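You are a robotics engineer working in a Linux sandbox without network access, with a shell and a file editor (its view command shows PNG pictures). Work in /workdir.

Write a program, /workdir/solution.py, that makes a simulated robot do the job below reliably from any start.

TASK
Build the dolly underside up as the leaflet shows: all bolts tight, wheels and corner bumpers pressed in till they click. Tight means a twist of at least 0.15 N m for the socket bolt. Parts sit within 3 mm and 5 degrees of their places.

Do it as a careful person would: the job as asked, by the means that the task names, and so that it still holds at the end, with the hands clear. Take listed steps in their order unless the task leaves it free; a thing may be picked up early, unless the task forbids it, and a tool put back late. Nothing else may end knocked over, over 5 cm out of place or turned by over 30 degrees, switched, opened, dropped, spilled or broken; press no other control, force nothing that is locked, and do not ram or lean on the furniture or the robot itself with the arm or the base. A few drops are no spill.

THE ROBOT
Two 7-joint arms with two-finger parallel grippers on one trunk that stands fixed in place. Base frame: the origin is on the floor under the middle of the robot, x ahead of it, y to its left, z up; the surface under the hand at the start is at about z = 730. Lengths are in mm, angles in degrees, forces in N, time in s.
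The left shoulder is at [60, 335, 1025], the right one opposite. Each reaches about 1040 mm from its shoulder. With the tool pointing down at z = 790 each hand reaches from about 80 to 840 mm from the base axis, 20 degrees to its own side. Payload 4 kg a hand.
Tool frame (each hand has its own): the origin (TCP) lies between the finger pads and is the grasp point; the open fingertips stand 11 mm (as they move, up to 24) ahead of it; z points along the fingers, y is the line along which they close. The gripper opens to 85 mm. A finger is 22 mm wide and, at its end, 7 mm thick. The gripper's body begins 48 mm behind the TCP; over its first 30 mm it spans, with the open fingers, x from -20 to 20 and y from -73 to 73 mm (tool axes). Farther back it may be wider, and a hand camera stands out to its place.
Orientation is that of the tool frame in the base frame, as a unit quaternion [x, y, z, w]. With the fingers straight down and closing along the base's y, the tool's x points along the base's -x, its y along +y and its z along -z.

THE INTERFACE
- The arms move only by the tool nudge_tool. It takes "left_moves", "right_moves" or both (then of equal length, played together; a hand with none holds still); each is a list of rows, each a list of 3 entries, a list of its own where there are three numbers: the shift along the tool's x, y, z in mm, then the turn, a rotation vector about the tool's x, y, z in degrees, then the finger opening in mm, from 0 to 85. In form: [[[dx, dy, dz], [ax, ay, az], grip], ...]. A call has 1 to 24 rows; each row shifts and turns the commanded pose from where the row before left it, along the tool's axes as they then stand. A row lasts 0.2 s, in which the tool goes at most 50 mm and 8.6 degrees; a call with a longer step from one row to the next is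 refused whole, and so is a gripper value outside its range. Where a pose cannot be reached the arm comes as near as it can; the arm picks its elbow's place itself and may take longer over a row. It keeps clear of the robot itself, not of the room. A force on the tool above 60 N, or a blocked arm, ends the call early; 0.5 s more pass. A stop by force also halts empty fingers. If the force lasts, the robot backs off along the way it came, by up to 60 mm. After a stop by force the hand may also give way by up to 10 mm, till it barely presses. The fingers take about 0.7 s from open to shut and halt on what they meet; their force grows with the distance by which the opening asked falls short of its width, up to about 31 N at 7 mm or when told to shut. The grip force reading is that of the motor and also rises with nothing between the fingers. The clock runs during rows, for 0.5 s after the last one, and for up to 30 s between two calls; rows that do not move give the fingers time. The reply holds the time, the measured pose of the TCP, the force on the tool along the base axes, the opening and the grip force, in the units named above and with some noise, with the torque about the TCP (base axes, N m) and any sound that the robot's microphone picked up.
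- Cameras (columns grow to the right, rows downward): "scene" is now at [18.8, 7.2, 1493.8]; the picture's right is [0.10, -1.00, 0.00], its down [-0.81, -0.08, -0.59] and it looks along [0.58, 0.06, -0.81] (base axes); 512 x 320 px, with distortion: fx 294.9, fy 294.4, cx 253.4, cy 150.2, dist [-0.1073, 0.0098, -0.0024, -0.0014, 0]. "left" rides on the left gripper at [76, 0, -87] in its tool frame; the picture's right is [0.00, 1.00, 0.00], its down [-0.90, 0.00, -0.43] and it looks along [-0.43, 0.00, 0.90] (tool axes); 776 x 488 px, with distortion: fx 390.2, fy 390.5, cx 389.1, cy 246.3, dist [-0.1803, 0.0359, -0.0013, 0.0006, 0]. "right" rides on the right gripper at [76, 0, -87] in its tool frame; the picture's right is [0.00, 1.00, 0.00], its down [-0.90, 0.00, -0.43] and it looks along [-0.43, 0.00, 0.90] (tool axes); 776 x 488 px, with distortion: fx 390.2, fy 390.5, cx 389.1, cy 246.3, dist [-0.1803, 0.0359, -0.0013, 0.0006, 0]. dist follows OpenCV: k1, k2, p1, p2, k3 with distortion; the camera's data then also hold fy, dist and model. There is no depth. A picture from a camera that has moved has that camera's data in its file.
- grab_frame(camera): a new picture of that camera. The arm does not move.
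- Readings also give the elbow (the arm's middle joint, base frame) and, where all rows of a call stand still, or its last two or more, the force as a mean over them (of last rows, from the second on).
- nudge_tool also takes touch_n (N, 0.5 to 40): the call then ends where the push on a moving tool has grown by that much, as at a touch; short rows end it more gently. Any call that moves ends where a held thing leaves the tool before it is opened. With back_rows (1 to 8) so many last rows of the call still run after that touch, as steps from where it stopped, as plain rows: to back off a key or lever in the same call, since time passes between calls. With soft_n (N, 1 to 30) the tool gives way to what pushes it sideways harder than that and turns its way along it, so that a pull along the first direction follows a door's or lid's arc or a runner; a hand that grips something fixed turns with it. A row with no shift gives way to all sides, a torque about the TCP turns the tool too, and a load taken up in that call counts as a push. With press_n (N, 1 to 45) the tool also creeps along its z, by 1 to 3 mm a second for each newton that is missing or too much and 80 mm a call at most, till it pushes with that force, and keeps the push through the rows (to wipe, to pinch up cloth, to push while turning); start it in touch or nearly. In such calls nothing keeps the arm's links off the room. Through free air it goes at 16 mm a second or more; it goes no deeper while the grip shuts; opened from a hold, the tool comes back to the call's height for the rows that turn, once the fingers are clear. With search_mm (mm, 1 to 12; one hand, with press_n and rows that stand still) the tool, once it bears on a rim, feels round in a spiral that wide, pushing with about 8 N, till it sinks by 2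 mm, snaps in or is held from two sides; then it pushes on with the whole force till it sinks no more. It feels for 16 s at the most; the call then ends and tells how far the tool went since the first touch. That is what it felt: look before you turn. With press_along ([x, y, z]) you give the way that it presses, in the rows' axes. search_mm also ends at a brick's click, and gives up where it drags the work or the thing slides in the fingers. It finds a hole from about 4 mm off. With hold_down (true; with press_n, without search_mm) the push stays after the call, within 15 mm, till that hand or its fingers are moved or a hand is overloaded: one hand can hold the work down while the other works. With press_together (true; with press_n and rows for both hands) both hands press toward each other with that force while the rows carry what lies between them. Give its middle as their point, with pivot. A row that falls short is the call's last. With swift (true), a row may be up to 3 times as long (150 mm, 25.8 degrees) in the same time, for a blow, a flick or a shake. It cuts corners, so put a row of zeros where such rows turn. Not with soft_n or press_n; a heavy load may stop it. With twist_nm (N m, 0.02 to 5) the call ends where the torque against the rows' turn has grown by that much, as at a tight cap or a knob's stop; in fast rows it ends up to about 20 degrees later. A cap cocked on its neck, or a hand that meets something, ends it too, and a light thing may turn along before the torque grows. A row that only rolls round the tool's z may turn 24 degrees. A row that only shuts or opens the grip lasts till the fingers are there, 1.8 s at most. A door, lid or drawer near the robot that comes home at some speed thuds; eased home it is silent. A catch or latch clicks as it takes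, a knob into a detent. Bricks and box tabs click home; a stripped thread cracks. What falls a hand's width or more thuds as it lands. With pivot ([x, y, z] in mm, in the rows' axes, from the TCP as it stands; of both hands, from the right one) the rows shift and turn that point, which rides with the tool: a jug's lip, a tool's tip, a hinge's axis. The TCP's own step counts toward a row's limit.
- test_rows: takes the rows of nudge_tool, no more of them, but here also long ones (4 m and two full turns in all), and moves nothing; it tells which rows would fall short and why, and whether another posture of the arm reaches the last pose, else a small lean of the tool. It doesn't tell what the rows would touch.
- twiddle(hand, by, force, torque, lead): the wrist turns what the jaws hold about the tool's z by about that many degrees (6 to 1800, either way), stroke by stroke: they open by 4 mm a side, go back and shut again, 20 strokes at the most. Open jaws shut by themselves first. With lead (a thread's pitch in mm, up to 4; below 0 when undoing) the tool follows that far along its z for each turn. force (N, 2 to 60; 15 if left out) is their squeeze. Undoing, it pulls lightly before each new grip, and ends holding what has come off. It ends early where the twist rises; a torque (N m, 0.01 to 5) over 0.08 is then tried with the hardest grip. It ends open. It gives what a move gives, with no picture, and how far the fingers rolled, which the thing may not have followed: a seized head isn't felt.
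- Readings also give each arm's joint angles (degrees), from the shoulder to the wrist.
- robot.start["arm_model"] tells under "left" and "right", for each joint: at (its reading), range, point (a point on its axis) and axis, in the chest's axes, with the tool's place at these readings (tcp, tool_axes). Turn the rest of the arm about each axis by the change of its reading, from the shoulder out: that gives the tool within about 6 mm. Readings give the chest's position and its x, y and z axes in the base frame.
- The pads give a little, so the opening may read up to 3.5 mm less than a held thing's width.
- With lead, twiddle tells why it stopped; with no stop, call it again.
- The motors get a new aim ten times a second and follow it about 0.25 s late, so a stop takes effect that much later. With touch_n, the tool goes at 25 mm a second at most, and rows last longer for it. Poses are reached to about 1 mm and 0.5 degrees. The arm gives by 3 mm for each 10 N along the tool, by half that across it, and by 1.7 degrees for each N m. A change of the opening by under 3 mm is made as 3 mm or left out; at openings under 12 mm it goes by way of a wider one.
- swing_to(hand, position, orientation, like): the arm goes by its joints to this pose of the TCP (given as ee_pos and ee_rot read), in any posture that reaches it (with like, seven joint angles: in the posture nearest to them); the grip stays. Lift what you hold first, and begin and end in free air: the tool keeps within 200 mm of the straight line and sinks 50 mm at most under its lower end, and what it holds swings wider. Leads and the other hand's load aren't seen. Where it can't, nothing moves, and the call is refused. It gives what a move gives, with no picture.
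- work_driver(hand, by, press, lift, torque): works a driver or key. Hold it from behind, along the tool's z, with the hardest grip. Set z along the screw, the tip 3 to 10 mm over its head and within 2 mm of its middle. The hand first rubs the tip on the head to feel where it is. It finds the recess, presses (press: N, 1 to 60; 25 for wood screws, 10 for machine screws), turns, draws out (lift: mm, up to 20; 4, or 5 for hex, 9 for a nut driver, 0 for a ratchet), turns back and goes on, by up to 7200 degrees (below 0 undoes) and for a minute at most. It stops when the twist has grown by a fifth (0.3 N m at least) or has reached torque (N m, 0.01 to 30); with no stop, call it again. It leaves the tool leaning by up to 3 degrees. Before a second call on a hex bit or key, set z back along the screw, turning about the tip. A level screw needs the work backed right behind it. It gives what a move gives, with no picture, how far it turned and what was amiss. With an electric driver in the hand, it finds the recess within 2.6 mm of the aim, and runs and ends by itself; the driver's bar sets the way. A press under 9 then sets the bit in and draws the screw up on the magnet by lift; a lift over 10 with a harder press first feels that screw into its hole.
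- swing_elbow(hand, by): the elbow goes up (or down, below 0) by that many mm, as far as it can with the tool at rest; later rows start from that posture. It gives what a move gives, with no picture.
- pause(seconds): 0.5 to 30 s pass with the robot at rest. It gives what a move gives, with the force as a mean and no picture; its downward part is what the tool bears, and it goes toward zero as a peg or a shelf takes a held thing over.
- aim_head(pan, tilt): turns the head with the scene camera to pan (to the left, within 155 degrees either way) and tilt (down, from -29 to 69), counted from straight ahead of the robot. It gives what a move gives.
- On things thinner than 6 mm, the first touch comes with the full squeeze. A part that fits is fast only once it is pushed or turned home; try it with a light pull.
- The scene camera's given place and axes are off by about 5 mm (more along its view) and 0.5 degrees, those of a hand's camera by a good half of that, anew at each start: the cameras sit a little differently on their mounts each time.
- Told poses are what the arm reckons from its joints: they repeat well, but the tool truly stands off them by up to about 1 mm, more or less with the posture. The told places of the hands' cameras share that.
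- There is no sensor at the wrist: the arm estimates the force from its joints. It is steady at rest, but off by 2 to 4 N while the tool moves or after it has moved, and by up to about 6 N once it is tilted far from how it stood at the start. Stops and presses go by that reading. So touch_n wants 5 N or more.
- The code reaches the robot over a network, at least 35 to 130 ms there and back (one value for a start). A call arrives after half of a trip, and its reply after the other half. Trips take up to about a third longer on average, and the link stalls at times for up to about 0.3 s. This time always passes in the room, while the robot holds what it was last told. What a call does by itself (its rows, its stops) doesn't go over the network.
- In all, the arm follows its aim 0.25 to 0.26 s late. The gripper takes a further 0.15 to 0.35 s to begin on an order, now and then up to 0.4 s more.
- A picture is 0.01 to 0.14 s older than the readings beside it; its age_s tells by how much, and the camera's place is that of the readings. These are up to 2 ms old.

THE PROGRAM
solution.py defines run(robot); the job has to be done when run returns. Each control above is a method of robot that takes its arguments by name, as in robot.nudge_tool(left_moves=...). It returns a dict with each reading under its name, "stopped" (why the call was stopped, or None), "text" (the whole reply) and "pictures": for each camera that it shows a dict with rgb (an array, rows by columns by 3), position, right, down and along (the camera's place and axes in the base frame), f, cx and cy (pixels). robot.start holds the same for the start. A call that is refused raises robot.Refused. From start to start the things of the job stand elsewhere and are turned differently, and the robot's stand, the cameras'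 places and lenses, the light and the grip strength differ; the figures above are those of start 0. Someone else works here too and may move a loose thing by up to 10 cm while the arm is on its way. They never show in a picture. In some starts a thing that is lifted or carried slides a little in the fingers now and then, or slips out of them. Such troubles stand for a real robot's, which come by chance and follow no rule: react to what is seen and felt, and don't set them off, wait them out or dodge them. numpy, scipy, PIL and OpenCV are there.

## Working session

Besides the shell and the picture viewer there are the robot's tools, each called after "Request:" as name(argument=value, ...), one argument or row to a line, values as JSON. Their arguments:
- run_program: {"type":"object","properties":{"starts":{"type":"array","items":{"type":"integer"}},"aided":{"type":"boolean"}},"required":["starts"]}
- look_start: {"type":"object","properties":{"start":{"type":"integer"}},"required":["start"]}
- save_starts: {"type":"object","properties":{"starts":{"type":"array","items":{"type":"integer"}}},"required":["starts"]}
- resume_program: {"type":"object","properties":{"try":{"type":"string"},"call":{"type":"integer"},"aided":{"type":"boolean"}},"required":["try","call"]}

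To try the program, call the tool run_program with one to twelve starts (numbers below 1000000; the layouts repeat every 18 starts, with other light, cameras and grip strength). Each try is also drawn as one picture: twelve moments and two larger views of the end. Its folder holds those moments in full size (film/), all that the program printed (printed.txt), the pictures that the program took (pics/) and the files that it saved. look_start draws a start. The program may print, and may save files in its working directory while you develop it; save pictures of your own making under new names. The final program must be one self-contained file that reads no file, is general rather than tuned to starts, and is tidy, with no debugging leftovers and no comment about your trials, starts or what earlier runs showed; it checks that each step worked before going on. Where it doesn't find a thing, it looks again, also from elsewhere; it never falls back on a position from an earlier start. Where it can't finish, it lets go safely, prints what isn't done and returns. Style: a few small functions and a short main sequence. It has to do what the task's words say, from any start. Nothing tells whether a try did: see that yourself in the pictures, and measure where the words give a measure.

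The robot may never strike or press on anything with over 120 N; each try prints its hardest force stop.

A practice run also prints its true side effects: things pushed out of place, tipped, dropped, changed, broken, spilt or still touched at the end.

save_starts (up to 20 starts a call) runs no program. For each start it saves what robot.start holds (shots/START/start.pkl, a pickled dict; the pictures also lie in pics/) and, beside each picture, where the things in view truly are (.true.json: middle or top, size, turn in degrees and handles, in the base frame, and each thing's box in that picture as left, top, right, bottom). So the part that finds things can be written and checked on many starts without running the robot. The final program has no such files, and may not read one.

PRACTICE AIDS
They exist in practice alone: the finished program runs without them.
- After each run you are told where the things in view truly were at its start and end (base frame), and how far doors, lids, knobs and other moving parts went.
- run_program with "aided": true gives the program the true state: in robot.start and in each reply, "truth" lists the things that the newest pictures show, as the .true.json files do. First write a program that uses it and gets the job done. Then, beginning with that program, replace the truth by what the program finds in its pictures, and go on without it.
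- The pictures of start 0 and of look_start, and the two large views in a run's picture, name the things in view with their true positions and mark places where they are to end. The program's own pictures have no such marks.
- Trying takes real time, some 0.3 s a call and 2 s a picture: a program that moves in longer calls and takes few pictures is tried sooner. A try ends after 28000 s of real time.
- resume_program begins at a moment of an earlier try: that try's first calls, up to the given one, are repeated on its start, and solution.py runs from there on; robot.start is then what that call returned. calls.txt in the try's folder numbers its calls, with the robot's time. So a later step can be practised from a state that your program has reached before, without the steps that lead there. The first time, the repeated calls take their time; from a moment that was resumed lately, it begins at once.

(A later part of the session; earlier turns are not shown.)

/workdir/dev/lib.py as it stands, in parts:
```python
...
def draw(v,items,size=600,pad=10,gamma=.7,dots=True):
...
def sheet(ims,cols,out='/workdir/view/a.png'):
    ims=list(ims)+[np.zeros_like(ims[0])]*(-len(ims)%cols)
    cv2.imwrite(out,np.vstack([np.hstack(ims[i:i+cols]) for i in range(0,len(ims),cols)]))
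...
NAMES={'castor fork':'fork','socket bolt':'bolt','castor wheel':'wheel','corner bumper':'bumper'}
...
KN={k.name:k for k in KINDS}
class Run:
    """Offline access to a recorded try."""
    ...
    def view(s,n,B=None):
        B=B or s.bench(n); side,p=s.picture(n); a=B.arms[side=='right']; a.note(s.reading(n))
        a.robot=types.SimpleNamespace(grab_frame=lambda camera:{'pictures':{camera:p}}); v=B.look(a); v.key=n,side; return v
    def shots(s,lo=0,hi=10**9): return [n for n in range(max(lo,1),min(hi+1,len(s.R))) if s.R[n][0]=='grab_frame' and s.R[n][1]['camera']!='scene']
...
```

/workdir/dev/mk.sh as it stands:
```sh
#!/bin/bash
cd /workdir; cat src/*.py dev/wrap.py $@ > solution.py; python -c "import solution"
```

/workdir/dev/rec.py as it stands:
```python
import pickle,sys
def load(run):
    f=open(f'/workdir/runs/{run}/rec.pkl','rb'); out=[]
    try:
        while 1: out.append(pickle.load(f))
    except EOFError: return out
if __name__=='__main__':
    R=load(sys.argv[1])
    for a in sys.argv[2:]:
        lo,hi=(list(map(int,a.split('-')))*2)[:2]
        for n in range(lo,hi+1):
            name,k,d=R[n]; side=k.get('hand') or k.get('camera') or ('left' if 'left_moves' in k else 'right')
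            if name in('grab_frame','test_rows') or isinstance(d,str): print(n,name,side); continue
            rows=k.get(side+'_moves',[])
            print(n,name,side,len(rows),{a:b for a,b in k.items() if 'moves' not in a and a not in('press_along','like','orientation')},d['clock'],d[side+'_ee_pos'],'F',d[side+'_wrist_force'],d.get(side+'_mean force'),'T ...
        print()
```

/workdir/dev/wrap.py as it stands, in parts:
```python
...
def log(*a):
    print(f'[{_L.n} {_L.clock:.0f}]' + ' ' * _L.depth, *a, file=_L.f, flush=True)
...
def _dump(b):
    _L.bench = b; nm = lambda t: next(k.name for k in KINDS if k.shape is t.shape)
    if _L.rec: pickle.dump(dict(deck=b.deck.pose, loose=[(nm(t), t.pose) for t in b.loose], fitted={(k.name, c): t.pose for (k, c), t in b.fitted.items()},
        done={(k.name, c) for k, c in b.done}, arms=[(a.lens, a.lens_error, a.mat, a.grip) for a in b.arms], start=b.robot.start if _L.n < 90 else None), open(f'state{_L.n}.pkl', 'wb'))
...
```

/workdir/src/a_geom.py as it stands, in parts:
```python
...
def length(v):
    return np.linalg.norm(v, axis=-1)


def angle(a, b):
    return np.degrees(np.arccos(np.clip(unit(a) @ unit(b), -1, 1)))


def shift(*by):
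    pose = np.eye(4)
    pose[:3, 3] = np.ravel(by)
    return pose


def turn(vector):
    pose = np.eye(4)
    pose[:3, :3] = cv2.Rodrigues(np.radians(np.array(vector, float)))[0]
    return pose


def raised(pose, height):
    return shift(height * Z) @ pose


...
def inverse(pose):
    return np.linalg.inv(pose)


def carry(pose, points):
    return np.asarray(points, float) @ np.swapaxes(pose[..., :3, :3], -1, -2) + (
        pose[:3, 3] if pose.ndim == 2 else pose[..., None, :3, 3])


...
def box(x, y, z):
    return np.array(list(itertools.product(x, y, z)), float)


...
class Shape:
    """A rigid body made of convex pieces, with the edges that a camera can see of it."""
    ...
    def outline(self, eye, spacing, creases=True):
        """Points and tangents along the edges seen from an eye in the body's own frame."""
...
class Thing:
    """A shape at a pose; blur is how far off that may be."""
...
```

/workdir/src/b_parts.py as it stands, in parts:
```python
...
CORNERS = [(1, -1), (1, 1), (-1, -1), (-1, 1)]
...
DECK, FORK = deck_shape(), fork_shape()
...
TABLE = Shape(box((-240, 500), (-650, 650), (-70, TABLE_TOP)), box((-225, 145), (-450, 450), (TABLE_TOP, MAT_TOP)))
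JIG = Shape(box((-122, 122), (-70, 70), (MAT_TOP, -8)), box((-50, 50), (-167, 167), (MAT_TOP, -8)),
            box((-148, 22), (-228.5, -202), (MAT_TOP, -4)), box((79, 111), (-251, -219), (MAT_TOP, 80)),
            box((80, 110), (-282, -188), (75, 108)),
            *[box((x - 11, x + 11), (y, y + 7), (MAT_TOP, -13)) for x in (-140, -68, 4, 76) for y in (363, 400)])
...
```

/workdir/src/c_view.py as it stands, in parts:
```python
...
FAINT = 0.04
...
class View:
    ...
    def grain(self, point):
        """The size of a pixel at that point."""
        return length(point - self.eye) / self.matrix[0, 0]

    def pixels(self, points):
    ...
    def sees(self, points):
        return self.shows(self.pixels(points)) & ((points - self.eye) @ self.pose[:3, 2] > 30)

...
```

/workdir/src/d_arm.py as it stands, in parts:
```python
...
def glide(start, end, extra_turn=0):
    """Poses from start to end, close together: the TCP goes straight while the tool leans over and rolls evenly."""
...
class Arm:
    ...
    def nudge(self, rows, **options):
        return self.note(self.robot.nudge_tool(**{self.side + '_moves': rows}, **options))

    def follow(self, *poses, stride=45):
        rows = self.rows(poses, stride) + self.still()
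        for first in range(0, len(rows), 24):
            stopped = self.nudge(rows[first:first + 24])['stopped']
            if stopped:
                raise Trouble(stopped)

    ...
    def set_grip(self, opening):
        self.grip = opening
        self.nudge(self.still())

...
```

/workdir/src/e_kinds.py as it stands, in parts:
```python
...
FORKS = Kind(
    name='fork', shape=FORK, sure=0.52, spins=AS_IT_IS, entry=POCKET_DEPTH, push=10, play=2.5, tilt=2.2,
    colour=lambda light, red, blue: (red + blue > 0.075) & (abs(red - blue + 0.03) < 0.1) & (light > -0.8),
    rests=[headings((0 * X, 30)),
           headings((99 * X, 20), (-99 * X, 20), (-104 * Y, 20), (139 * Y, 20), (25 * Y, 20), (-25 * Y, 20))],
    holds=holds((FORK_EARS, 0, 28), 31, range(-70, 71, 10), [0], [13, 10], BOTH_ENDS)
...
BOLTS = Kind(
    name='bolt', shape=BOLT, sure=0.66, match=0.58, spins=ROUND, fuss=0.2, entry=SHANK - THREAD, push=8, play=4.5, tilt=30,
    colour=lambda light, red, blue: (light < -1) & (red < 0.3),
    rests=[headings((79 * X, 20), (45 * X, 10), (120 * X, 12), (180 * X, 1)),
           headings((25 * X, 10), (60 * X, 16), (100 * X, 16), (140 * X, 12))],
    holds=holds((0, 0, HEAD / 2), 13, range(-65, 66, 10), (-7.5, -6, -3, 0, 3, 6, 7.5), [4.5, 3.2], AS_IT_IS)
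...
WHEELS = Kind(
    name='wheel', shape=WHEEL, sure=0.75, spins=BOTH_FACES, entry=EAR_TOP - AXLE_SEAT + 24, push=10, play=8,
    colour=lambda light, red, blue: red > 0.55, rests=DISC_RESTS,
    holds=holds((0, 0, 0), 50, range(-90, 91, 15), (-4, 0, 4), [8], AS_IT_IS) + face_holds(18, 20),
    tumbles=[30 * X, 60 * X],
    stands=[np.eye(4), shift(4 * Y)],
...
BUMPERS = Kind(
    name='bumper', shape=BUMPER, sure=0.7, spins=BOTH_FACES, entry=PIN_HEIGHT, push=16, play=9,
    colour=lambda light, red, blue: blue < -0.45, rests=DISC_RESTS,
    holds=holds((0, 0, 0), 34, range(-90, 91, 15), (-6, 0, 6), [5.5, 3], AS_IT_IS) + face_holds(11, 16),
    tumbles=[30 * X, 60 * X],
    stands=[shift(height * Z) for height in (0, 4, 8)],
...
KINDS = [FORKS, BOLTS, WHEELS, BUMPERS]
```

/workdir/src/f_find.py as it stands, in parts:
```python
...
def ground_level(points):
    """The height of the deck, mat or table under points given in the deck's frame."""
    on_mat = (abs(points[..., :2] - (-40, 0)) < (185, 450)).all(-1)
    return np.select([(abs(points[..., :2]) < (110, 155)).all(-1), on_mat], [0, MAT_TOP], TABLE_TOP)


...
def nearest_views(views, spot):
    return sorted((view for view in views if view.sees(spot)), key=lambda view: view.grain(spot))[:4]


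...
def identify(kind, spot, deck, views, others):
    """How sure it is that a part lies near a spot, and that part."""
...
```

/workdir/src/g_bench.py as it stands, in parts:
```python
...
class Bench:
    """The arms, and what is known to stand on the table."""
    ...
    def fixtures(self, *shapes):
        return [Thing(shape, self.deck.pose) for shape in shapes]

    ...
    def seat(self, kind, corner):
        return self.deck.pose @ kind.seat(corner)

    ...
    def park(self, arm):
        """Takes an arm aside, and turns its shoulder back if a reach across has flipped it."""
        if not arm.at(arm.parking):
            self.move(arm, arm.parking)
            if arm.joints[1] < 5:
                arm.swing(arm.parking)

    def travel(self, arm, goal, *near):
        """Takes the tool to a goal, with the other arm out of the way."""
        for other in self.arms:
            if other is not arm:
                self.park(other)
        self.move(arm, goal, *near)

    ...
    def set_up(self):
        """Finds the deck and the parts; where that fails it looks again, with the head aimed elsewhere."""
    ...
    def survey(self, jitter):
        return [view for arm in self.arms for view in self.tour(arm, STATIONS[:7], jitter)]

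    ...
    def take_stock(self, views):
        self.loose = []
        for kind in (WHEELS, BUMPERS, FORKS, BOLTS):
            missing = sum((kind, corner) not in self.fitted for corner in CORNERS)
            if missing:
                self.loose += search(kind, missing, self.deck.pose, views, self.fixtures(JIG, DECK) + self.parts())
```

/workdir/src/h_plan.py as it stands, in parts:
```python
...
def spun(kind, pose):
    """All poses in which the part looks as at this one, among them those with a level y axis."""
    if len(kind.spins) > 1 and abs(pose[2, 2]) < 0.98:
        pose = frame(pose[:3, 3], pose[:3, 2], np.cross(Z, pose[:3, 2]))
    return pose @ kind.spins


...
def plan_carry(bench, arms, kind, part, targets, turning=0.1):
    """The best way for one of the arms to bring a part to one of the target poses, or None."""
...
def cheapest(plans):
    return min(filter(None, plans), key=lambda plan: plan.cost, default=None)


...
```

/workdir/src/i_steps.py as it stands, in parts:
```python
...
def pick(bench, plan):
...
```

View /workdir/view/a.png

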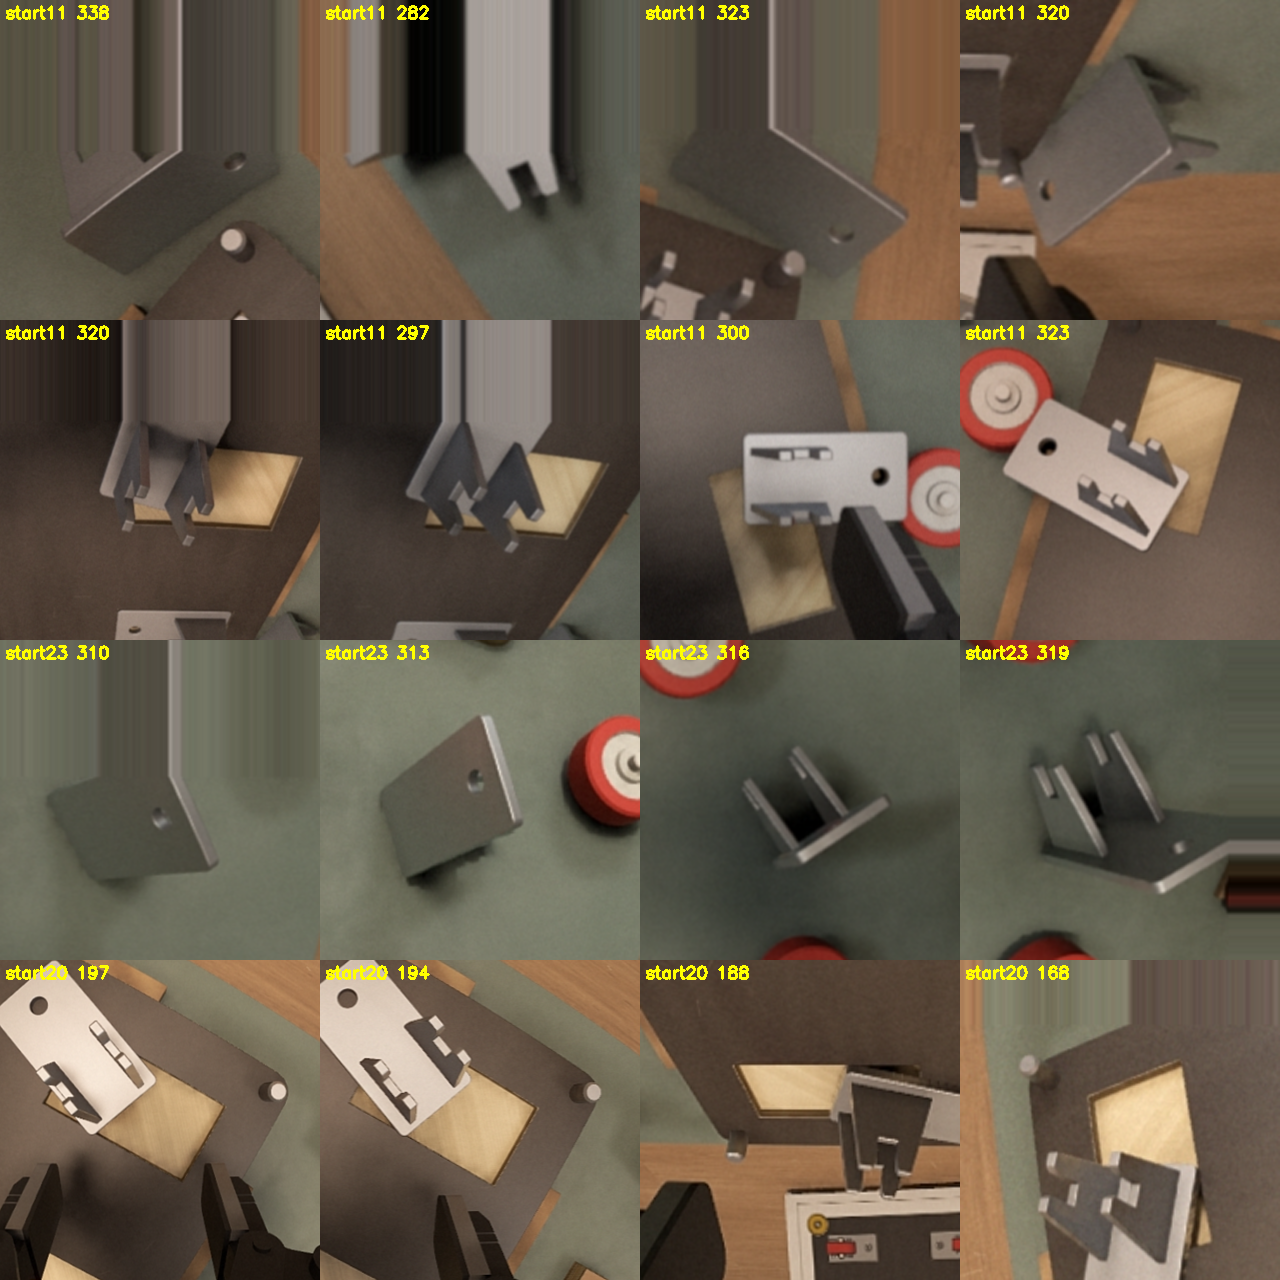

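```bash
cd /workdir && cat > dev/scatter.py <<'EOF'

# ======== scatter: drops several parts, then surveys three times
def _drop(arm, rng):
    wide = float(min(arm.opening + 25, 85)); arm.grip = wide
    v = rng.normal(0, 6, 2)
    arm.nudge([[[float(v[0]), float(v[1]), -1.], [0, 0, 0], wide]] * 4); arm.load = None
    arm.follow(raised(arm.pose, 50))
def _scatter(robot):
    bench = Bench(robot); bench.set_up(); _dump(bench)
    rng = np.random.default_rng(int(abs(bench.deck.pose[0, 3]) * 1000))
    jobs = [FORKS] * 4 + [BOLTS, BOLTS, BUMPERS, BUMPERS, WHEELS]
    plans = []
    for i, kind in enumerate(jobs):
        try:
            corner = CORNERS[(i + 1) % 4]; seats = spun(kind, bench.seat(kind, corner))
            plan = cheapest(plan_carry(bench, bench.arms, kind, p, seats) for p in bench.loose if p.shape is kind.shape)
            if not plan: continue
            arm = plan.arm; pick(bench, plan); arm.follow(raised(arm.pose, 50))
            goal = raised(plan.target @ inverse(arm.load.pose), 65)
            path = glide(arm.pose, goal); path = path[:int(len(path) * rng.uniform(0.25, 1.0)) + 1]
            end = raised(path[-1], rng.uniform(0, 70 if kind is FORKS else 20))
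            if kind is FORKS: end = end @ turn(rng.normal(0, 22) * Y) @ turn(rng.normal(0, 12) * X)
            bench.travel(arm, end); log('DROP', kind.name, arm.pose[:3, 3]); _drop(arm, rng); arm.follow(raised(arm.pose, 40))
            bench.loose.append(Thing(Shape(box((-45, 45), (-45, 45), (0, 50))), shift(*end[:2, 3], 760)))
        except Trouble as t:
            log('skip', t); arm.set_grip(60); arm.load = None; arm.follow(raised(arm.pose, 80))
    for jitter in (0, 25, -25):
        log('SURVEY', jitter); bench.survey(jitter)
    log('SURVEY end')
    for arm in bench.arms: bench.park(arm)
    robot.grab_frame(camera='scene')
_run = _scatter
EOF
dev/mk.sh dev/scatter.py
```

```text
(no output)
```

Request:
run_program(
  starts=[1,3,5,6,8,9,10,12,14,15],
  aided=true,
)

```text
start 1: the program ran to its end; ended at 415 s after 290 calls; force stops 0; side effects: none; picture: runs/024_start1/film.png
truly, at the start (base frame, mm): castor fork middle [500.0, 390.0, 764.0], turned -35.0 degrees; castor fork middle [483.0, 499.0, 764.0], turned -95.0 degrees; castor fork middle [857.0, 374.0, 752.0], turned -92.0 degrees; castor fork middle [716.0, 320.0, 764.0], turned -130.0 degrees; socket bolt middle [546.0, -202.0, 747.0], turned -22.0 degrees; castor wheel middle [469.0, 291.0, 759.0], turned -72.0 degrees; corner bumper middle [486.0, -67.0, 750.0], turned 117.0 degrees; socket bolt middle [493.0, 114.0, 747.0], turned 118.0 degrees; castor wheel middle [638.0, 523.0, 759.0], turned 49.0 degrees; corner bumper middle [647.0, -261.0, 750.0], turned 24.0 degrees; socket bolt middle [476.0, -225.0, 747.0], turned 69.0 degrees; castor wheel middle [530.0, 217.0, 759.0], turned 77.0 degrees; corner bumper middle [682.0, -328.0, 750.0], turned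 178.0 degrees; socket bolt middle [511.0, 143.0, 747.0], turned -39.0 degrees; castor wheel middle [840.0, 524.0, 749.0], turned -156.0 degrees; corner bumper middle [486.0, -1.0, 750.0], turned 62.0 degrees
truly, at the end (base frame, mm): castor fork middle [555.0, 93.0, 776.0], turned 68.0 degrees; castor fork middle [611.0, 367.0, 764.0], turned -87.0 degrees; castor fork middle [857.0, 374.0, 752.0], turned -92.0 degrees; castor fork middle [681.0, 237.0, 782.0], turned -110.0 degrees; socket bolt middle [627.0, 45.0, 762.0], turned -9.0 degrees; castor wheel middle [469.0, 291.0, 759.0], turned -72.0 degrees; corner bumper middle [589.0, 225.0, 776.0], turned 115.0 degrees; socket bolt middle [493.0, 114.0, 747.0], turned 118.0 degrees; castor wheel middle [638.0, 523.0, 759.0], turned 49.0 degrees; corner bumper middle [689.0, -211.0, 750.0], turned 4.0 degrees; socket bolt middle [753.0, 173.0, 760.0], turned -33.0 degrees; castor wheel middle [530.0, 217.0, 759.0], turned 77.0 degrees; corner bumper middle [682.0, -328.0, 750.0], turned 178.0 degrees; socket bolt middle [511.0, 143.0, 747.0], turned -39.0 degrees; castor wheel middle [840.0, 524.0, 749.0], turned -156.0 degrees; corner bumper middle [486.0, -1.0, 750.0], turned 62.0 degrees
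clock 414 calls 290 cpu 49 real 516

start 3: the program ran to its end; ended at 384 s after 262 calls; force stops 0; side effects: none; picture: runs/024_start3/film.png
truly, at the start (base frame, mm): castor fork middle [364.0, -29.0, 764.0], turned 143.0 degrees; castor fork middle [393.0, 255.0, 764.0], turned -32.0 degrees; castor fork middle [632.0, 223.0, 764.0], turned 14.0 degrees; castor fork middle [642.0, 300.0, 764.0], turned 165.0 degrees; socket bolt middle [358.0, -108.0, 747.0], turned 43.0 degrees; castor wheel middle [340.0, 460.0, 749.0], turned -16.0 degrees; corner bumper middle [381.0, -455.0, 748.0], turned 119.0 degrees; socket bolt middle [374.0, -386.0, 747.0], turned 98.0 degrees; castor wheel middle [442.0, 462.0, 754.0], turned 107.0 degrees; corner bumper middle [366.0, -322.0, 750.0], turned 101.0 degrees; socket bolt middle [348.0, 61.0, 747.0], turned 175.0 degrees; castor wheel middle [548.0, 460.0, 749.0], turned 93.0 degrees; corner bumper middle [589.0, -434.0, 750.0], turned -51.0 degrees; socket bolt middle [345.0, -274.0, 747.0], turned 175.0 degrees; castor wheel middle [690.0, 416.0, 749.0], turned -2.0 degrees; corner bumper middle [518.0, -403.0, 750.0], turned -132.0 degrees
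truly, at the end (base frame, mm): castor fork middle [396.0, -75.0, 774.0], turned 117.0 degrees; castor fork middle [379.0, 142.0, 761.0], turned -81.0 degrees; castor fork middle [601.0, 132.0, 782.0], turned -37.0 degrees; castor fork middle [527.0, 59.0, 782.0], turned 116.0 degrees; socket bolt middle [358.0, -108.0, 747.0], turned 43.0 degrees; castor wheel middle [340.0, 460.0, 749.0], turned -16.0 degrees; corner bumper middle [381.0, -456.0, 748.0], turned 118.0 degrees; socket bolt middle [374.0, -386.0, 747.0], turned 98.0 degrees; castor wheel middle [442.0, 463.0, 754.0], turned 107.0 degrees; corner bumper middle [366.0, -322.0, 750.0], turned 101.0 degrees; socket bolt middle [348.0, 61.0, 747.0], turned 175.0 degrees; castor wheel middle [548.0, 460.0, 749.0], turned 93.0 degrees; corner bumper middle [624.0, -195.0, 750.0], turned 95.0 degrees; socket bolt middle [345.0, -274.0, 747.0], turned 175.0 degrees; castor wheel middle [690.0, 416.0, 749.0], turned -2.0 degrees; corner bumper middle [518.0, -403.0, 750.0], turned -132.0 degrees
clock 383 calls 262 cpu 51 real 493

start 5: the program ran to its end; ended at 405 s after 286 calls; force stops 0; side effects: none; picture: runs/024_start5/film.png
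truly, at the start (base frame, mm): castor fork middle [441.0, 219.0, 764.0], turned 72.0 degrees; castor fork middle [368.0, 52.0, 764.0], turned 6.0 degrees; castor fork middle [736.0, 266.0, 752.0], turned -18.0 degrees; castor fork middle [631.0, 266.0, 764.0], turned -86.0 degrees; socket bolt middle [550.0, -427.0, 747.0], turned 65.0 degrees; castor wheel middle [524.0, 267.0, 759.0], turned -114.0 degrees; corner bumper middle [388.0, -259.0, 750.0], turned -13.0 degrees; socket bolt middle [464.0, -356.0, 747.0], turned 50.0 degrees; castor wheel middle [357.0, 200.0, 759.0], turned -78.0 degrees; corner bumper middle [347.0, -103.0, 750.0], turned -175.0 degrees; socket bolt middle [619.0, -361.0, 747.0], turned -5.0 degrees; castor wheel middle [465.0, 386.0, 759.0], turned 116.0 degrees; corner bumper middle [591.0, -432.0, 750.0], turned -4.0 degrees; socket bolt middle [355.0, -388.0, 747.0], turned -8.0 degrees; castor wheel middle [659.0, 444.0, 759.0], turned 40.0 degrees; corner bumper middle [504.0, -419.0, 750.0], turned -107.0 degrees
truly, at the end (base frame, mm): castor fork middle [475.0, 100.0, 782.0], turned 105.0 degrees; castor fork middle [403.0, 17.0, 776.0], turned 27.0 degrees; castor fork middle [736.0, 266.0, 752.0], turned -18.0 degrees; castor fork middle [637.0, 225.0, 777.0], turned 30.0 degrees; socket bolt middle [550.0, -427.0, 747.0], turned 65.0 degrees; castor wheel middle [524.0, 267.0, 759.0], turned -114.0 degrees; corner bumper middle [388.0, -259.0, 750.0], turned -13.0 degrees; socket bolt middle [462.0, -129.0, 764.0], turned -173.0 degrees; castor wheel middle [357.0, 200.0, 759.0], turned -78.0 degrees; corner bumper middle [347.0, -103.0, 750.0], turned -175.0 degrees; socket bolt middle [589.0, -63.0, 760.0],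 turned 130.0 degrees; castor wheel middle [465.0, 386.0, 759.0], turned 116.0 degrees; corner bumper middle [517.0, -188.0, 759.0], turned 10.0 degrees; socket bolt middle [355.0, -388.0, 747.0], turned -8.0 degrees; castor wheel middle [653.0, 301.0, 759.0], turned 113.0 degrees; corner bumper middle [504.0, -419.0, 750.0], turned -107.0 degrees
clock 405 calls 286 cpu 48 real 511

start 6: the program ran to its end; ended at 393 s after 278 calls; force stops 0; side effects: none; picture: runs/024_start6/film.png
truly, at the start (base frame, mm): castor fork middle [465.0, 247.0, 764.0], turned 43.0 degrees; castor fork middle [573.0, 266.0, 764.0], turned -82.0 degrees; castor fork middle [661.0, 241.0, 764.0], turned 98.0 degrees; castor fork middle [771.0, 291.0, 764.0], turned -72.0 degrees; socket bolt middle [467.0, -301.0, 747.0], turned -5.0 degrees; castor wheel middle [470.0, 417.0, 759.0], turned -141.0 degrees; corner bumper middle [469.0, -430.0, 750.0], turned 180.0 degrees; socket bolt middle [431.0, -216.0, 747.0], turned 9.0 degrees; castor wheel middle [700.0, 448.0, 759.0], turned -164.0 degrees; corner bumper middle [509.0, -294.0, 750.0], turned 77.0 degrees; socket bolt middle [406.0, -81.0, 742.0], turned 178.0 degrees; castor wheel middle [590.0, 373.0, 759.0], turned -1.0 degrees; corner bumper middle [622.0, -356.0, 750.0], turned 88.0 degrees; socket bolt middle [430.0, -158.0, 747.0], turned 49.0 degrees; castor wheel middle [606.0, 460.0, 749.0], turned -171.0 degrees; corner bumper middle [459.0, -70.0, 750.0], turned -81.0 degrees
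truly, at the end (base frame, mm): castor fork middle [639.0, -11.0, 782.0], turned 79.0 degrees; castor fork middle [589.0, 135.0, 782.0], turned -88.0 degrees; castor fork middle [675.0, 300.0, 764.0], turned 103.0 degrees; castor fork middle [771.0, 291.0, 764.0], turned -72.0 degrees; socket bolt middle [467.0, -301.0, 747.0], turned -5.0 degrees; castor wheel middle [470.0, 417.0, 759.0], turned -141.0 degrees; corner bumper middle [469.0, -430.0, 750.0], turned 180.0 degrees; socket bolt middle [431.0, -216.0, 747.0], turned 9.0 degrees; castor wheel middle [700.0, 448.0, 759.0], turned -164.0 degrees; corner bumper middle [509.0, -294.0, 750.0], turned 77.0 degrees; socket bolt middle [650.0, 103.0, 765.0], turned -176.0 degrees; castor wheel middle [590.0, 373.0, 759.0], turned -1.0 degrees; corner bumper middle [664.0, -259.0, 750.0], turned 91.0 degrees; socket bolt middle [483.0, -80.0, 747.0], turned 34.0 degrees; castor wheel middle [606.0, 460.0, 749.0], turned -171.0 degrees; corner bumper middle [459.0, -70.0, 750.0], turned -81.0 degrees
clock 393 calls 278 cpu 55 real 510

start 8: the program ran to its end; ended at 360 s after 260 calls; force stops 0; side effects: none; picture: runs/024_start8/film.png
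truly, at the start (base frame, mm): castor fork middle [460.0, 327.0, 764.0], turned 2.0 degrees; castor fork middle [440.0, 464.0, 764.0], turned 6.0 degrees; castor fork middle [648.0, 366.0, 764.0], turned -96.0 degrees; castor fork middle [769.0, 365.0, 764.0], turned 33.0 degrees; socket bolt middle [501.0, 91.0, 747.0], turned 166.0 degrees; castor wheel middle [610.0, 546.0, 759.0], turned -170.0 degrees; corner bumper middle [475.0, -68.0, 750.0], turned 79.0 degrees; socket bolt middle [484.0, -309.0, 747.0], turned -85.0 degrees; castor wheel middle [479.0, 202.0, 759.0], turned -53.0 degrees; corner bumper middle [437.0, -233.0, 750.0], turned -154.0 degrees; socket bolt middle [444.0, 138.0, 747.0], turned -6.0 degrees; castor wheel middle [792.0, 462.0, 754.0], turned 66.0 degrees; corner bumper middle [485.0, -153.0, 750.0], turned -176.0 degrees; socket bolt middle [446.0, 97.0, 747.0], turned 140.0 degrees; castor wheel middle [693.0, 544.0, 759.0], turned 98.0 degrees; corner bumper middle [685.0, -319.0, 750.0], turned 180.0 degrees
truly, at the end (base frame, mm): castor fork middle [546.0, 68.0, 782.0], turned 65.0 degrees; castor fork middle [565.0, 199.0, 782.0], turned -81.0 degrees; castor fork middle [702.0, 227.0, 782.0], turned -92.0 degrees; castor fork middle [743.0, 168.0, 783.0], turned 80.0 degrees; socket bolt middle [501.0, 91.0, 747.0], turned 166.0 degrees; castor wheel middle [610.0, 546.0, 759.0], turned -170.0 degrees; corner bumper middle [614.0, -83.0, 759.0], turned -5.0 degrees; socket bolt middle [484.0, -309.0, 747.0], turned -85.0 degrees; castor wheel middle [479.0, 202.0, 759.0], turned -53.0 degrees; corner bumper middle [437.0, -233.0, 750.0], turned -154.0 degrees; socket bolt middle [444.0, 138.0, 747.0], turned -6.0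 degrees; castor wheel middle [792.0, 462.0, 754.0], turned 66.0 degrees; corner bumper middle [485.0, -153.0, 750.0], turned -176.0 degrees; socket bolt middle [446.0, 97.0, 747.0], turned 140.0 degrees; castor wheel middle [693.0, 544.0, 759.0], turned 98.0 degrees; corner bumper middle [685.0, -319.0, 750.0], turned 180.0 degrees
clock 360 calls 260 cpu 53 real 481

start 9: the program ran to its end; ended at 375 s after 274 calls; force stops 0; side effects: none; picture: runs/024_start9/film.png
truly, at the start (base frame, mm): castor fork middle [619.0, 335.0, 764.0], turned 44.0 degrees; castor fork middle [471.0, 446.0, 764.0], turned 89.0 degrees; castor fork middle [709.0, 398.0, 764.0], turned -90.0 degrees; castor fork middle [856.0, 375.0, 759.0], turned -10.0 degrees; socket bolt middle [560.0, -286.0, 747.0], turned 62.0 degrees; castor wheel middle [513.0, 560.0, 749.0], turned -155.0 degrees; corner bumper middle [735.0, -334.0, 750.0], turned 8.0 degrees; socket bolt middle [470.0, 159.0, 747.0], turned 6.0 degrees; castor wheel middle [637.0, 560.0, 749.0], turned -113.0 degrees; corner bumper middle [680.0, -300.0, 750.0], turned -13.0 degrees; socket bolt middle [539.0, -177.0, 747.0], turned -72.0 degrees; castor wheel middle [475.0, 294.0, 759.0], turned 45.0 degrees; corner bumper middle [485.0, -211.0, 750.0], turned -101.0 degrees; socket bolt middle [758.0, -281.0, 747.0], turned 121.0 degrees; corner bumper middle [488.0, -57.0, 750.0], turned 112.0 degrees; hex key middle [780.0, -135.0, 805.0], turned -90.0 degrees
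truly, at the end (base frame, mm): castor fork middle [619.0, 333.0, 764.0], turned 43.0 degrees; castor fork middle [621.0, 187.0, 780.0], turned -92.0 degrees; castor fork middle [607.0, 22.0, 782.0], turned 69.0 degrees; castor fork middle [856.0, 375.0, 759.0], turned -10.0 degrees; socket bolt middle [560.0, -286.0, 747.0], turned 62.0 degrees; castor wheel middle [513.0, 560.0, 749.0], turned -155.0 degrees; corner bumper middle [735.0, -334.0, 750.0], turned 8.0 degrees; socket bolt middle [678.0, 147.0, 765.0], turned 130.0 degrees; castor wheel middle [637.0, 561.0, 749.0], turned -113.0 degrees; corner bumper middle [680.0, -300.0, 750.0], turned -13.0 degrees; socket bolt middle [539.0, -177.0, 747.0], turned -72.0 degrees; castor wheel middle [475.0, 294.0, 759.0], turned 45.0 degrees; corner bumper middle [617.0, -168.0, 750.0], turned 103.0 degrees; socket bolt middle [758.0, -281.0, 747.0], turned 121.0 degrees; castor wheel middle [725.0, 514.0, 759.0], turned -171.0 degrees; corner bumper middle [488.0, -57.0, 750.0], turned 112.0 degrees
clock 374 calls 274 cpu 47 real 517

start 10: the program ran to its end; ended at 372 s after 272 calls; force stops 0; side effects: none; picture: runs/024_start10/film.png
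truly, at the start (base frame, mm): castor fork middle [447.0, 343.0, 764.0], turned -90.0 degrees; castor fork middle [529.0, 336.0, 764.0], turned 97.0 degrees; castor fork middle [647.0, 268.0, 764.0], turned 145.0 degrees; castor fork middle [653.0, 357.0, 764.0], turned -166.0 degrees; socket bolt middle [497.0, -338.0, 747.0], turned -38.0 degrees; castor wheel middle [778.0, 482.0, 759.0], turned 37.0 degrees; corner bumper middle [479.0, -198.0, 750.0], turned -171.0 degrees; socket bolt middle [447.0, -307.0, 747.0], turned 30.0 degrees; castor wheel middle [659.0, 513.0, 753.0], turned 117.0 degrees; corner bumper middle [493.0, -399.0, 750.0], turned -47.0 degrees; socket bolt middle [462.0, -337.0, 747.0], turned 69.0 degrees; castor wheel middle [588.0, 513.0, 753.0], turned -27.0 degrees; corner bumper middle [667.0, -378.0, 750.0], turned 133.0 degrees; socket bolt middle [602.0, -252.0, 747.0], turned -64.0 degrees; castor wheel middle [757.0, 406.0, 759.0], turned -104.0 degrees; corner bumper middle [471.0, -265.0, 750.0], turned -97.0 degrees
truly, at the end (base frame, mm): castor fork middle [550.0, 254.0, 767.0], turned -94.0 degrees; castor fork middle [601.0, 242.0, 768.0], turned -179.0 degrees; castor fork middle [654.0, 264.0, 764.0], turned 151.0 degrees; castor fork middle [574.0, -18.0, 782.0], turned 98.0 degrees; socket bolt middle [579.0, -141.0, 747.0], turned -68.0 degrees; castor wheel middle [1021.0, 341.0, 755.0], turned -6.0 degrees; corner bumper middle [479.0, -198.0, 750.0], turned -171.0 degrees; socket bolt middle [447.0, -307.0, 747.0], turned 30.0 degrees; castor wheel middle [659.0, 513.0, 753.0], turned 116.0 degrees; corner bumper middle [559.0, -295.0, 750.0], turned -85.0 degrees; socket bolt middle [462.0, -337.0,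 747.0], turned 69.0 degrees; castor wheel middle [588.0, 513.0, 753.0], turned -28.0 degrees; corner bumper middle [667.0, -378.0, 750.0], turned 133.0 degrees; socket bolt middle [602.0, -252.0, 747.0], turned -64.0 degrees; castor wheel middle [757.0, 406.0, 759.0], turned -104.0 degrees; corner bumper middle [471.0, -265.0, 750.0], turned -97.0 degrees
clock 371 calls 272 cpu 47 real 485

start 12: the program ran to its end; ended at 418 s after 290 calls; force stops 0; side effects: none; picture: runs/024_start12/film.png
truly, at the start (base frame, mm): castor fork middle [292.0, 311.0, 764.0], turned 142.0 degrees; castor fork middle [413.0, 568.0, 758.0], turned -180.0 degrees; castor fork middle [498.0, 366.0, 764.0], turned -96.0 degrees; castor fork middle [672.0, 378.0, 758.0], turned 41.0 degrees; socket bolt middle [371.0, -80.0, 747.0], turned 26.0 degrees; castor wheel middle [299.0, 200.0, 759.0], turned 126.0 degrees; corner bumper middle [291.0, -244.0, 750.0], turned -130.0 degrees; socket bolt middle [413.0, -341.0, 747.0], turned 126.0 degrees; castor wheel middle [403.0, 418.0, 759.0], turned -75.0 degrees; corner bumper middle [297.0, -160.0, 750.0], turned -135.0 degrees; socket bolt middle [282.0, -87.0, 747.0], turned 7.0 degrees; castor wheel middle [503.0, 563.0, 753.0], turned -141.0 degrees; corner bumper middle [477.0, -335.0, 750.0], turned -45.0 degrees; socket bolt middle [422.0, -179.0, 747.0], turned 150.0 degrees; castor wheel middle [624.0, 525.0, 759.0], turned 83.0 degrees; corner bumper middle [431.0, -263.0, 750.0], turned 28.0 degrees
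truly, at the end (base frame, mm): castor fork middle [415.0, 14.0, 780.0], turned 92.0 degrees; castor fork middle [437.0, 339.0, 764.0], turned -127.0 degrees; castor fork middle [534.0, 284.0, 775.0], turned -86.0 degrees; castor fork middle [565.0, 46.0, 782.0], turned 82.0 degrees; socket bolt middle [371.0, -80.0, 747.0], turned 26.0 degrees; castor wheel middle [299.0, 200.0, 759.0], turned 126.0 degrees; corner bumper middle [291.0, -244.0, 750.0], turned -130.0 degrees; socket bolt middle [413.0, -341.0, 747.0], turned 126.0 degrees; castor wheel middle [403.0, 418.0, 759.0], turned -75.0 degrees; corner bumper middle [469.0, -83.0, 755.0], turned 136.0 degrees; socket bolt middle [282.0, -87.0, 747.0], turned 7.0 degrees; castor wheel middle [503.0, 563.0, 753.0], turned -140.0 degrees; corner bumper middle [455.0, -149.0, 759.0], turned -5.0 degrees; socket bolt middle [542.0, 95.0, 765.0], turned -118.0 degrees; castor wheel middle [624.0, 525.0, 759.0], turned 83.0 degrees; corner bumper middle [431.0, -263.0, 750.0], turned 28.0 degrees
clock 418 calls 290 cpu 62 real 554

start 14: the program ran to its end; ended at 400 s after 291 calls; force stops 0; side effects: none; picture: runs/024_start14/film.png
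truly, at the start (base frame, mm): castor fork middle [447.0, 270.0, 764.0], turned 2.0 degrees; castor fork middle [367.0, 101.0, 764.0], turned -123.0 degrees; castor fork middle [548.0, 316.0, 764.0], turned -96.0 degrees; castor fork middle [652.0, 334.0, 764.0], turned 81.0 degrees; socket bolt middle [388.0, -254.0, 747.0], turned 76.0 degrees; castor wheel middle [391.0, 475.0, 759.0], turned 170.0 degrees; corner bumper middle [467.0, -406.0, 748.0], turned -95.0 degrees; socket bolt middle [368.0, -346.0, 747.0], turned 32.0 degrees; castor wheel middle [366.0, 206.0, 759.0], turned 77.0 degrees; corner bumper middle [326.0, -77.0, 750.0], turned -13.0 degrees; socket bolt middle [418.0, -275.0, 747.0], turned -49.0 degrees; castor wheel middle [466.0, 376.0, 759.0], turned -41.0 degrees; corner bumper middle [519.0, -399.0, 750.0], turned 86.0 degrees; socket bolt middle [330.0, -306.0, 747.0], turned 45.0 degrees; castor wheel middle [480.0, 489.0, 759.0], turned -127.0 degrees; corner bumper middle [342.0, -147.0, 750.0], turned -37.0 degrees
truly, at the end (base frame, mm): castor fork middle [592.0, 10.0, 782.0], turned 82.0 degrees; castor fork middle [384.0, 111.0, 771.0], turned -115.0 degrees; castor fork middle [612.0, 139.0, 782.0], turned -91.0 degrees; castor fork middle [525.0, 78.0, 782.0], turned 90.0 degrees; socket bolt middle [388.0, -254.0, 747.0], turned 76.0 degrees; castor wheel middle [391.0, 475.0, 759.0], turned 170.0 degrees; corner bumper middle [556.0, -254.0, 750.0], turned -159.0 degrees; socket bolt middle [368.0, -346.0, 747.0], turned 32.0 degrees; castor wheel middle [366.0, 206.0, 759.0], turned 77.0 degrees; corner bumper middle [326.0, -77.0, 750.0], turned -13.0 degrees; socket bolt middle [418.0, -275.0, 747.0], turned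 -49.0 degrees; castor wheel middle [466.0, 376.0, 759.0], turned -41.0 degrees; corner bumper middle [468.0, -43.0, 766.0], turned 161.0 degrees; castor wheel middle [480.0, 489.0, 759.0], turned -127.0 degrees; corner bumper middle [342.0, -147.0, 750.0], turned -37.0 degrees; hex key middle [630.0, -185.0, 805.0], turned -90.0 degrees
clock 400 calls 291 cpu 46 real 481

start 15: the program ran to its end; ended at 411 s after 275 calls; force stops 0; side effects: none; picture: runs/024_start15/film.png
truly, at the start (base frame, mm): castor fork middle [347.0, 354.0, 764.0], turned 176.0 degrees; castor fork middle [451.0, 407.0, 764.0], turned 41.0 degrees; castor fork middle [548.0, 366.0, 764.0], turned -96.0 degrees; castor fork middle [649.0, 391.0, 764.0], turned -97.0 degrees; socket bolt middle [378.0, -336.0, 747.0], turned 47.0 degrees; castor wheel middle [357.0, 461.0, 759.0], turned 45.0 degrees; corner bumper middle [478.0, -205.0, 750.0], turned 37.0 degrees; socket bolt middle [388.0, 63.0, 747.0], turned -16.0 degrees; castor wheel middle [613.0, 560.0, 749.0], turned 43.0 degrees; corner bumper middle [377.0, 9.0, 750.0], turned -72.0 degrees; socket bolt middle [357.0, -38.0, 747.0], turned -166.0 degrees; castor wheel middle [371.0, 563.0, 753.0], turned 160.0 degrees; corner bumper middle [366.0, -177.0, 750.0], turned -156.0 degrees; socket bolt middle [483.0, -85.0, 747.0], turned 1.0 degrees; castor wheel middle [466.0, 318.0, 759.0], turned -172.0 degrees; corner bumper middle [349.0, -116.0, 750.0], turned -125.0 degrees
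truly, at the end (base frame, mm): castor fork middle [463.0, 198.0, 782.0], turned 128.0 degrees; castor fork middle [467.0, 271.0, 778.0], turned 8.0 degrees; castor fork middle [480.0, 58.0, 782.0], turned 111.0 degrees; castor fork middle [592.0, 189.0, 781.0], turned -86.0 degrees; socket bolt middle [378.0, -336.0, 747.0], turned 47.0 degrees; castor wheel middle [357.0, 461.0, 759.0], turned 45.0 degrees; corner bumper middle [624.0, -74.0, 757.0], turned -180.0 degrees; socket bolt middle [388.0, 63.0, 747.0], turned -16.0 degrees; castor wheel middle [613.0, 560.0, 749.0], turned 43.0 degrees; corner bumper middle [377.0, 9.0, 750.0], turned -72.0 degrees; socket bolt middle [357.0, -38.0, 747.0], turned -166.0 degrees; castor wheel middle [371.0, 563.0, 753.0], turned 160.0 degrees; corner bumper middle [366.0, -177.0, 750.0], turned -156.0 degrees; socket bolt middle [483.0, -85.0, 747.0], turned 1.0 degrees; castor wheel middle [465.0, 313.0, 759.0], turned -168.0 degrees; corner bumper middle [398.0, 122.0, 755.0], turned -37.0 degrees
clock 411 calls 275 cpu 56 real 550
```

```bash
cd /workdir && cat > dev/sc.py <<'EOF'
exec(open('/workdir/dev/lib.py').read())
import re
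SC=[1,3,5,6,8,9,10,12,14,15]
def scene(s,run='024'):
    r=Run(f'{run}_start{s}'); marks=[int(m) for m in re.findall(r'\[(\d+) \d+\] SURVEY',open(r.dir+'/log.txt').read())]
    B=r.bench(marks[0]); B.loose=[]
    surveys=[[r.view(n,B) for n in r.shots(a+1,b)] for a,b in zip(marks,marks[1:])]
    T=[]
    for n in range(len(r.R)-1,marks[0],-1):
        for t in (r.R[n][2].get('truth') or []) if isinstance(r.R[n][2],dict) else []:
            if t['name'] in NAMES and not any(o[0]==NAMES[t['name']] and length(o[1]-t['centre'])<5 for o in T): T.append((NAMES[t['name']],np.array(t['centre']),t['yaw'],t['tilt']))
    return r,B,surveys,T
def score(B,T):
    out=[]; left=list(B.loose)
    for k,c,yaw,tilt in T:
        m=[p for p in left if p.shape is KN[k].shape and length(p.middle-c)<6 and (k!='fork' or abs(angle(p.pose[:3,2],Z)-tilt)<8)]
        if m: left.remove(m[0])
        else: out.append(f'MISS {k} {c} tilt {tilt:.0f}')
    return out+[f'FALSE {next(k.name for k in KINDS if k.shape is p.shape)} {p.middle} tilt {angle(p.pose[:3,2],Z):.0f}' for p in left]
EOF
cat > dev/sc1.py <<'EOF'
exec(open('/workdir/dev/sc.py').read())
for s in map(int,sys.argv[1:]):
    r,B,S,T=scene(s); t=time.process_time(); B.take_stock(S[0])
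    print(s,len(T),f'{time.process_time()-t:.0f}s','; '.join(score(B,T)),flush=True)
EOF
(OMP_NUM_THREADS=1 python dev/sc1.py 1 3 5 6 8 & OMP_NUM_THREADS=1 python dev/sc1.py 9 10 12 14 15; wait)
```

```text
1 16 35s MISS bolt [627.  45. 762.] tilt 69; MISS bolt [753. 173. 760.] tilt 78
9 16 53s 
3 16 38s MISS fork [379. 142. 761.] tilt 99; FALSE fork [569.88 155.08 782.43] tilt 0
10 16 31s MISS wheel [1021.  341.  755.] tilt 105
5 16 27s MISS fork [637. 225. 777.] tilt 106; MISS bolt [589. -63. 760.] tilt 81; FALSE fork [699.91 278.47 751.84] tilt 1
6 16 18s 
12 16 56s 
8 16 45s 
14 16 52s MISS fork [384. 111. 771.] tilt 27; FALSE fork [525.16  40.68 781.67] tilt 0
15 16 48s MISS wheel [465. 313. 759.] tilt 73
```

```bash
cd /workdir && cat > dev/cl.py <<'EOF'
exec(open('/workdir/dev/sc.py').read())
def strange_edges(view, things):
    """A picture of the edges that the known things don't account for."""
    down, right = np.gradient(view.colours, axis=(0, 1)) / (view.colours[..., :1] + 20)
    change = np.sum(down ** 2 + right ** 2, -1)
    known = 1 - cv2.erode(view.free, np.ones((7, 7)))
    for thing in things:
        points = carry(thing.pose, thing.shape.outline(carry(inverse(thing.pose), view.eye), 1.5)[0])
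        points = points[view.sees(points)]
        for point,pixel in zip(points,view.pixels(points).astype(int).tolist()):
            cv2.circle(known, pixel, int(2+2.5/view.grain(point)), 1, -1)
    return change / (change + FAINT ** 2) * (1 - known) * (change > (FAINT/2)**2)
if __name__=='__main__':
    r,B,S,T=scene(int(sys.argv[1])); ims=[]
    for v in [S[0][i] for i in (0,2,3,4,5,6,9,11,12)]:
        e=strange_edges(v,B.fixtures(TABLE,DECK,JIG))
        im=(v.rgb[:,:,::-1]*.6).astype(np.uint8); im[...,1]=np.maximum(im[...,1],(e*255).astype(np.uint8)); ims.append(cv2.resize(im,None,fx=.68,fy=.68,interpolation=cv2.INTER_AREA))
    sheet(ims,3)
EOF
python dev/cl.py 5
```

```text
(no output)
```

View /workdir/view/a.png

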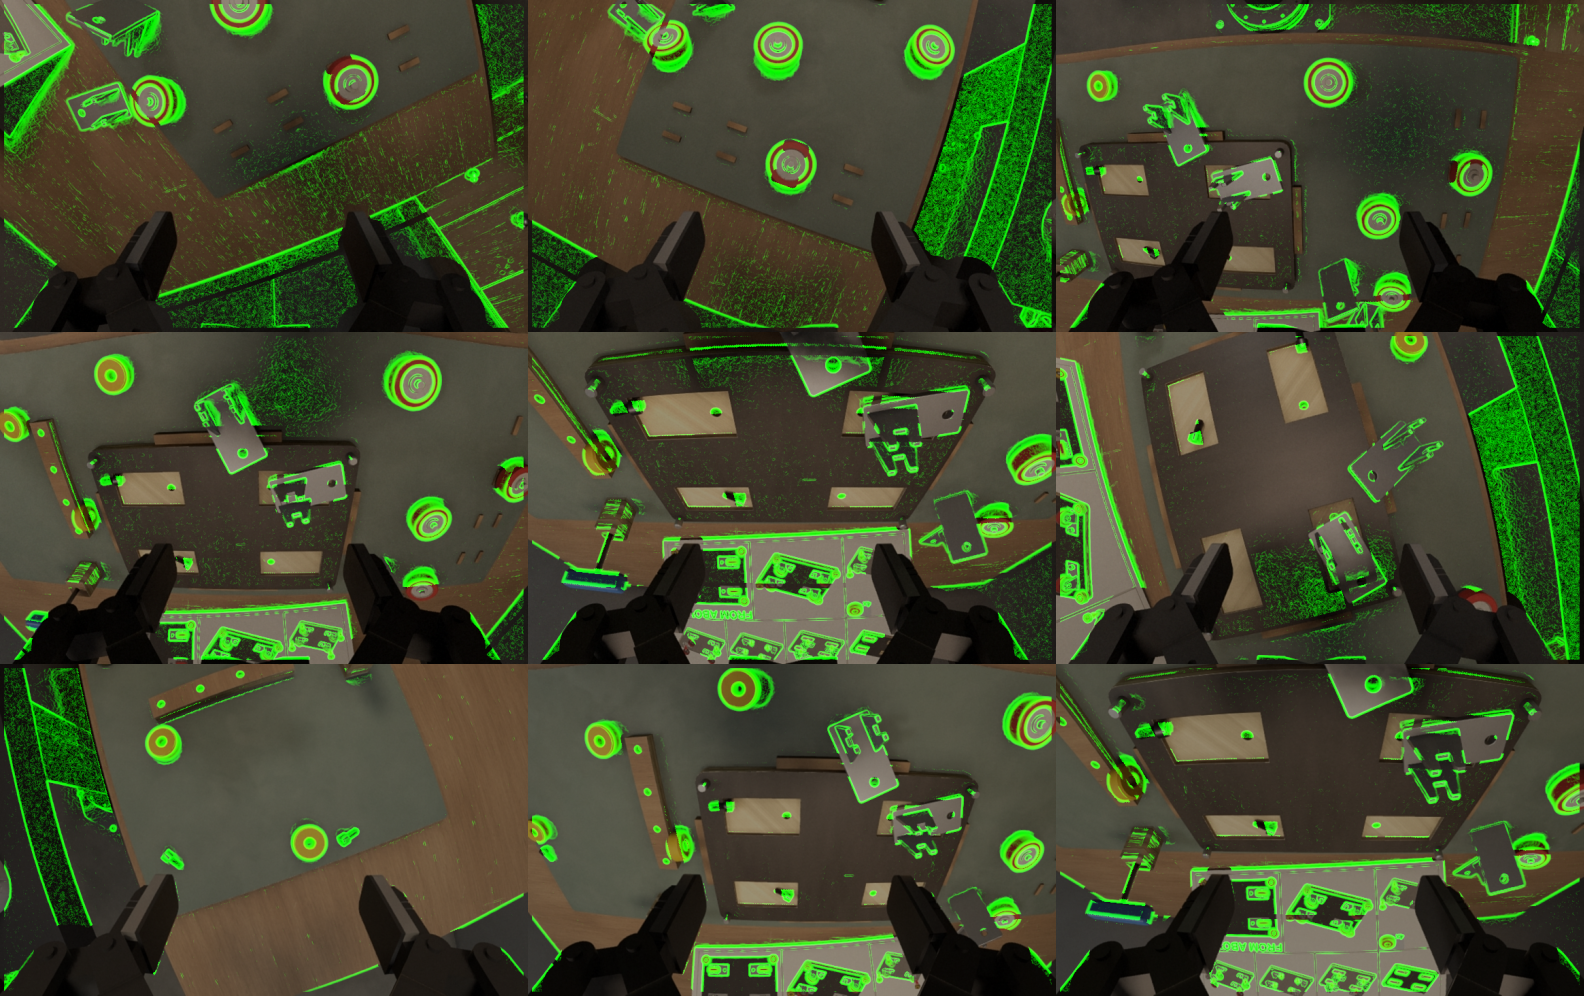

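```bash
cd /workdir && cat > dev/sc2.py <<'EOF'
exec(open('/workdir/dev/sc.py').read())
ims=[]
for s,k,c in [(1,'bolt',(627,45,762)),(1,'bolt',(753,173,760)),(5,'bolt',(589,-63,760)),(3,'fork',(379,142,761)),(5,'fork',(637,225,777)),(14,'fork',(384,111,771)),(15,'wheel',(465,313,759))]:
    r,B,S,T=scene(s); D=B.deck.pose; c=np.array(c,float); sp=carry(inverse(D),c); spot=carry(D,(*sp[:2],ground_level(sp)))
    for V in S[:1]:
        t=time.process_time(); su,p=identify(KN[k],spot,D,V,B.fixtures(JIG,DECK))
        print(s,k,c,f'{su:.2f}',p and (p.middle,angle(p.pose[:3,2],Z).round()),f'{time.process_time()-t:.1f}s',[v.key[0] for v in nearest_views(V,spot+8*Z)])
        vs=nearest_views(V,spot+8*Z)
        ims+=[draw(v,[(p.shape,p.pose)],228,20) for v in (vs+vs)[:4]]
sheet([ims[4*j+i] for i in range(4) for j in range(7)],7)
EOF
python dev/sc2.py
```

```text
1 bolt [627.  45. 762.] 0.63 (array([627.02,  44.6 , 762.33]), np.float64(68.0)) 1.1s [192, 169, 195, 172]
1 bolt [753. 173. 760.] 0.56 (array([749.45, 174.8 , 764.27]), np.float64(75.0)) 1.1s [195, 192, 169, 166]
5 bolt [589. -63. 760.] 0.59 (array([589.28, -63.18, 760.04]), np.float64(79.0)) 1.0s [191, 188, 168, 165]
3 fork [379. 142. 761.] 0.91 (array([379.12, 142.49, 760.63]), np.float64(99.0)) 3.1s [138, 135, 161, 158]
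5 fork [637. 225. 777.] 0.26 (array([634.37, 205.5 , 765.65]), np.float64(3.0)) 1.0s [150, 188, 165, 159]
14 fork [384. 111. 771.] 0.28 (array([391.4 , 106.63, 772.33]), np.float64(2.0)) 1.1s [167, 173, 190, 196]
15 wheel [465. 313. 759.] 0.33 (array([451.7 , 303.75, 767.2 ]), np.float64(58.0)) 0.6s [154, 177, 157, 148]
```

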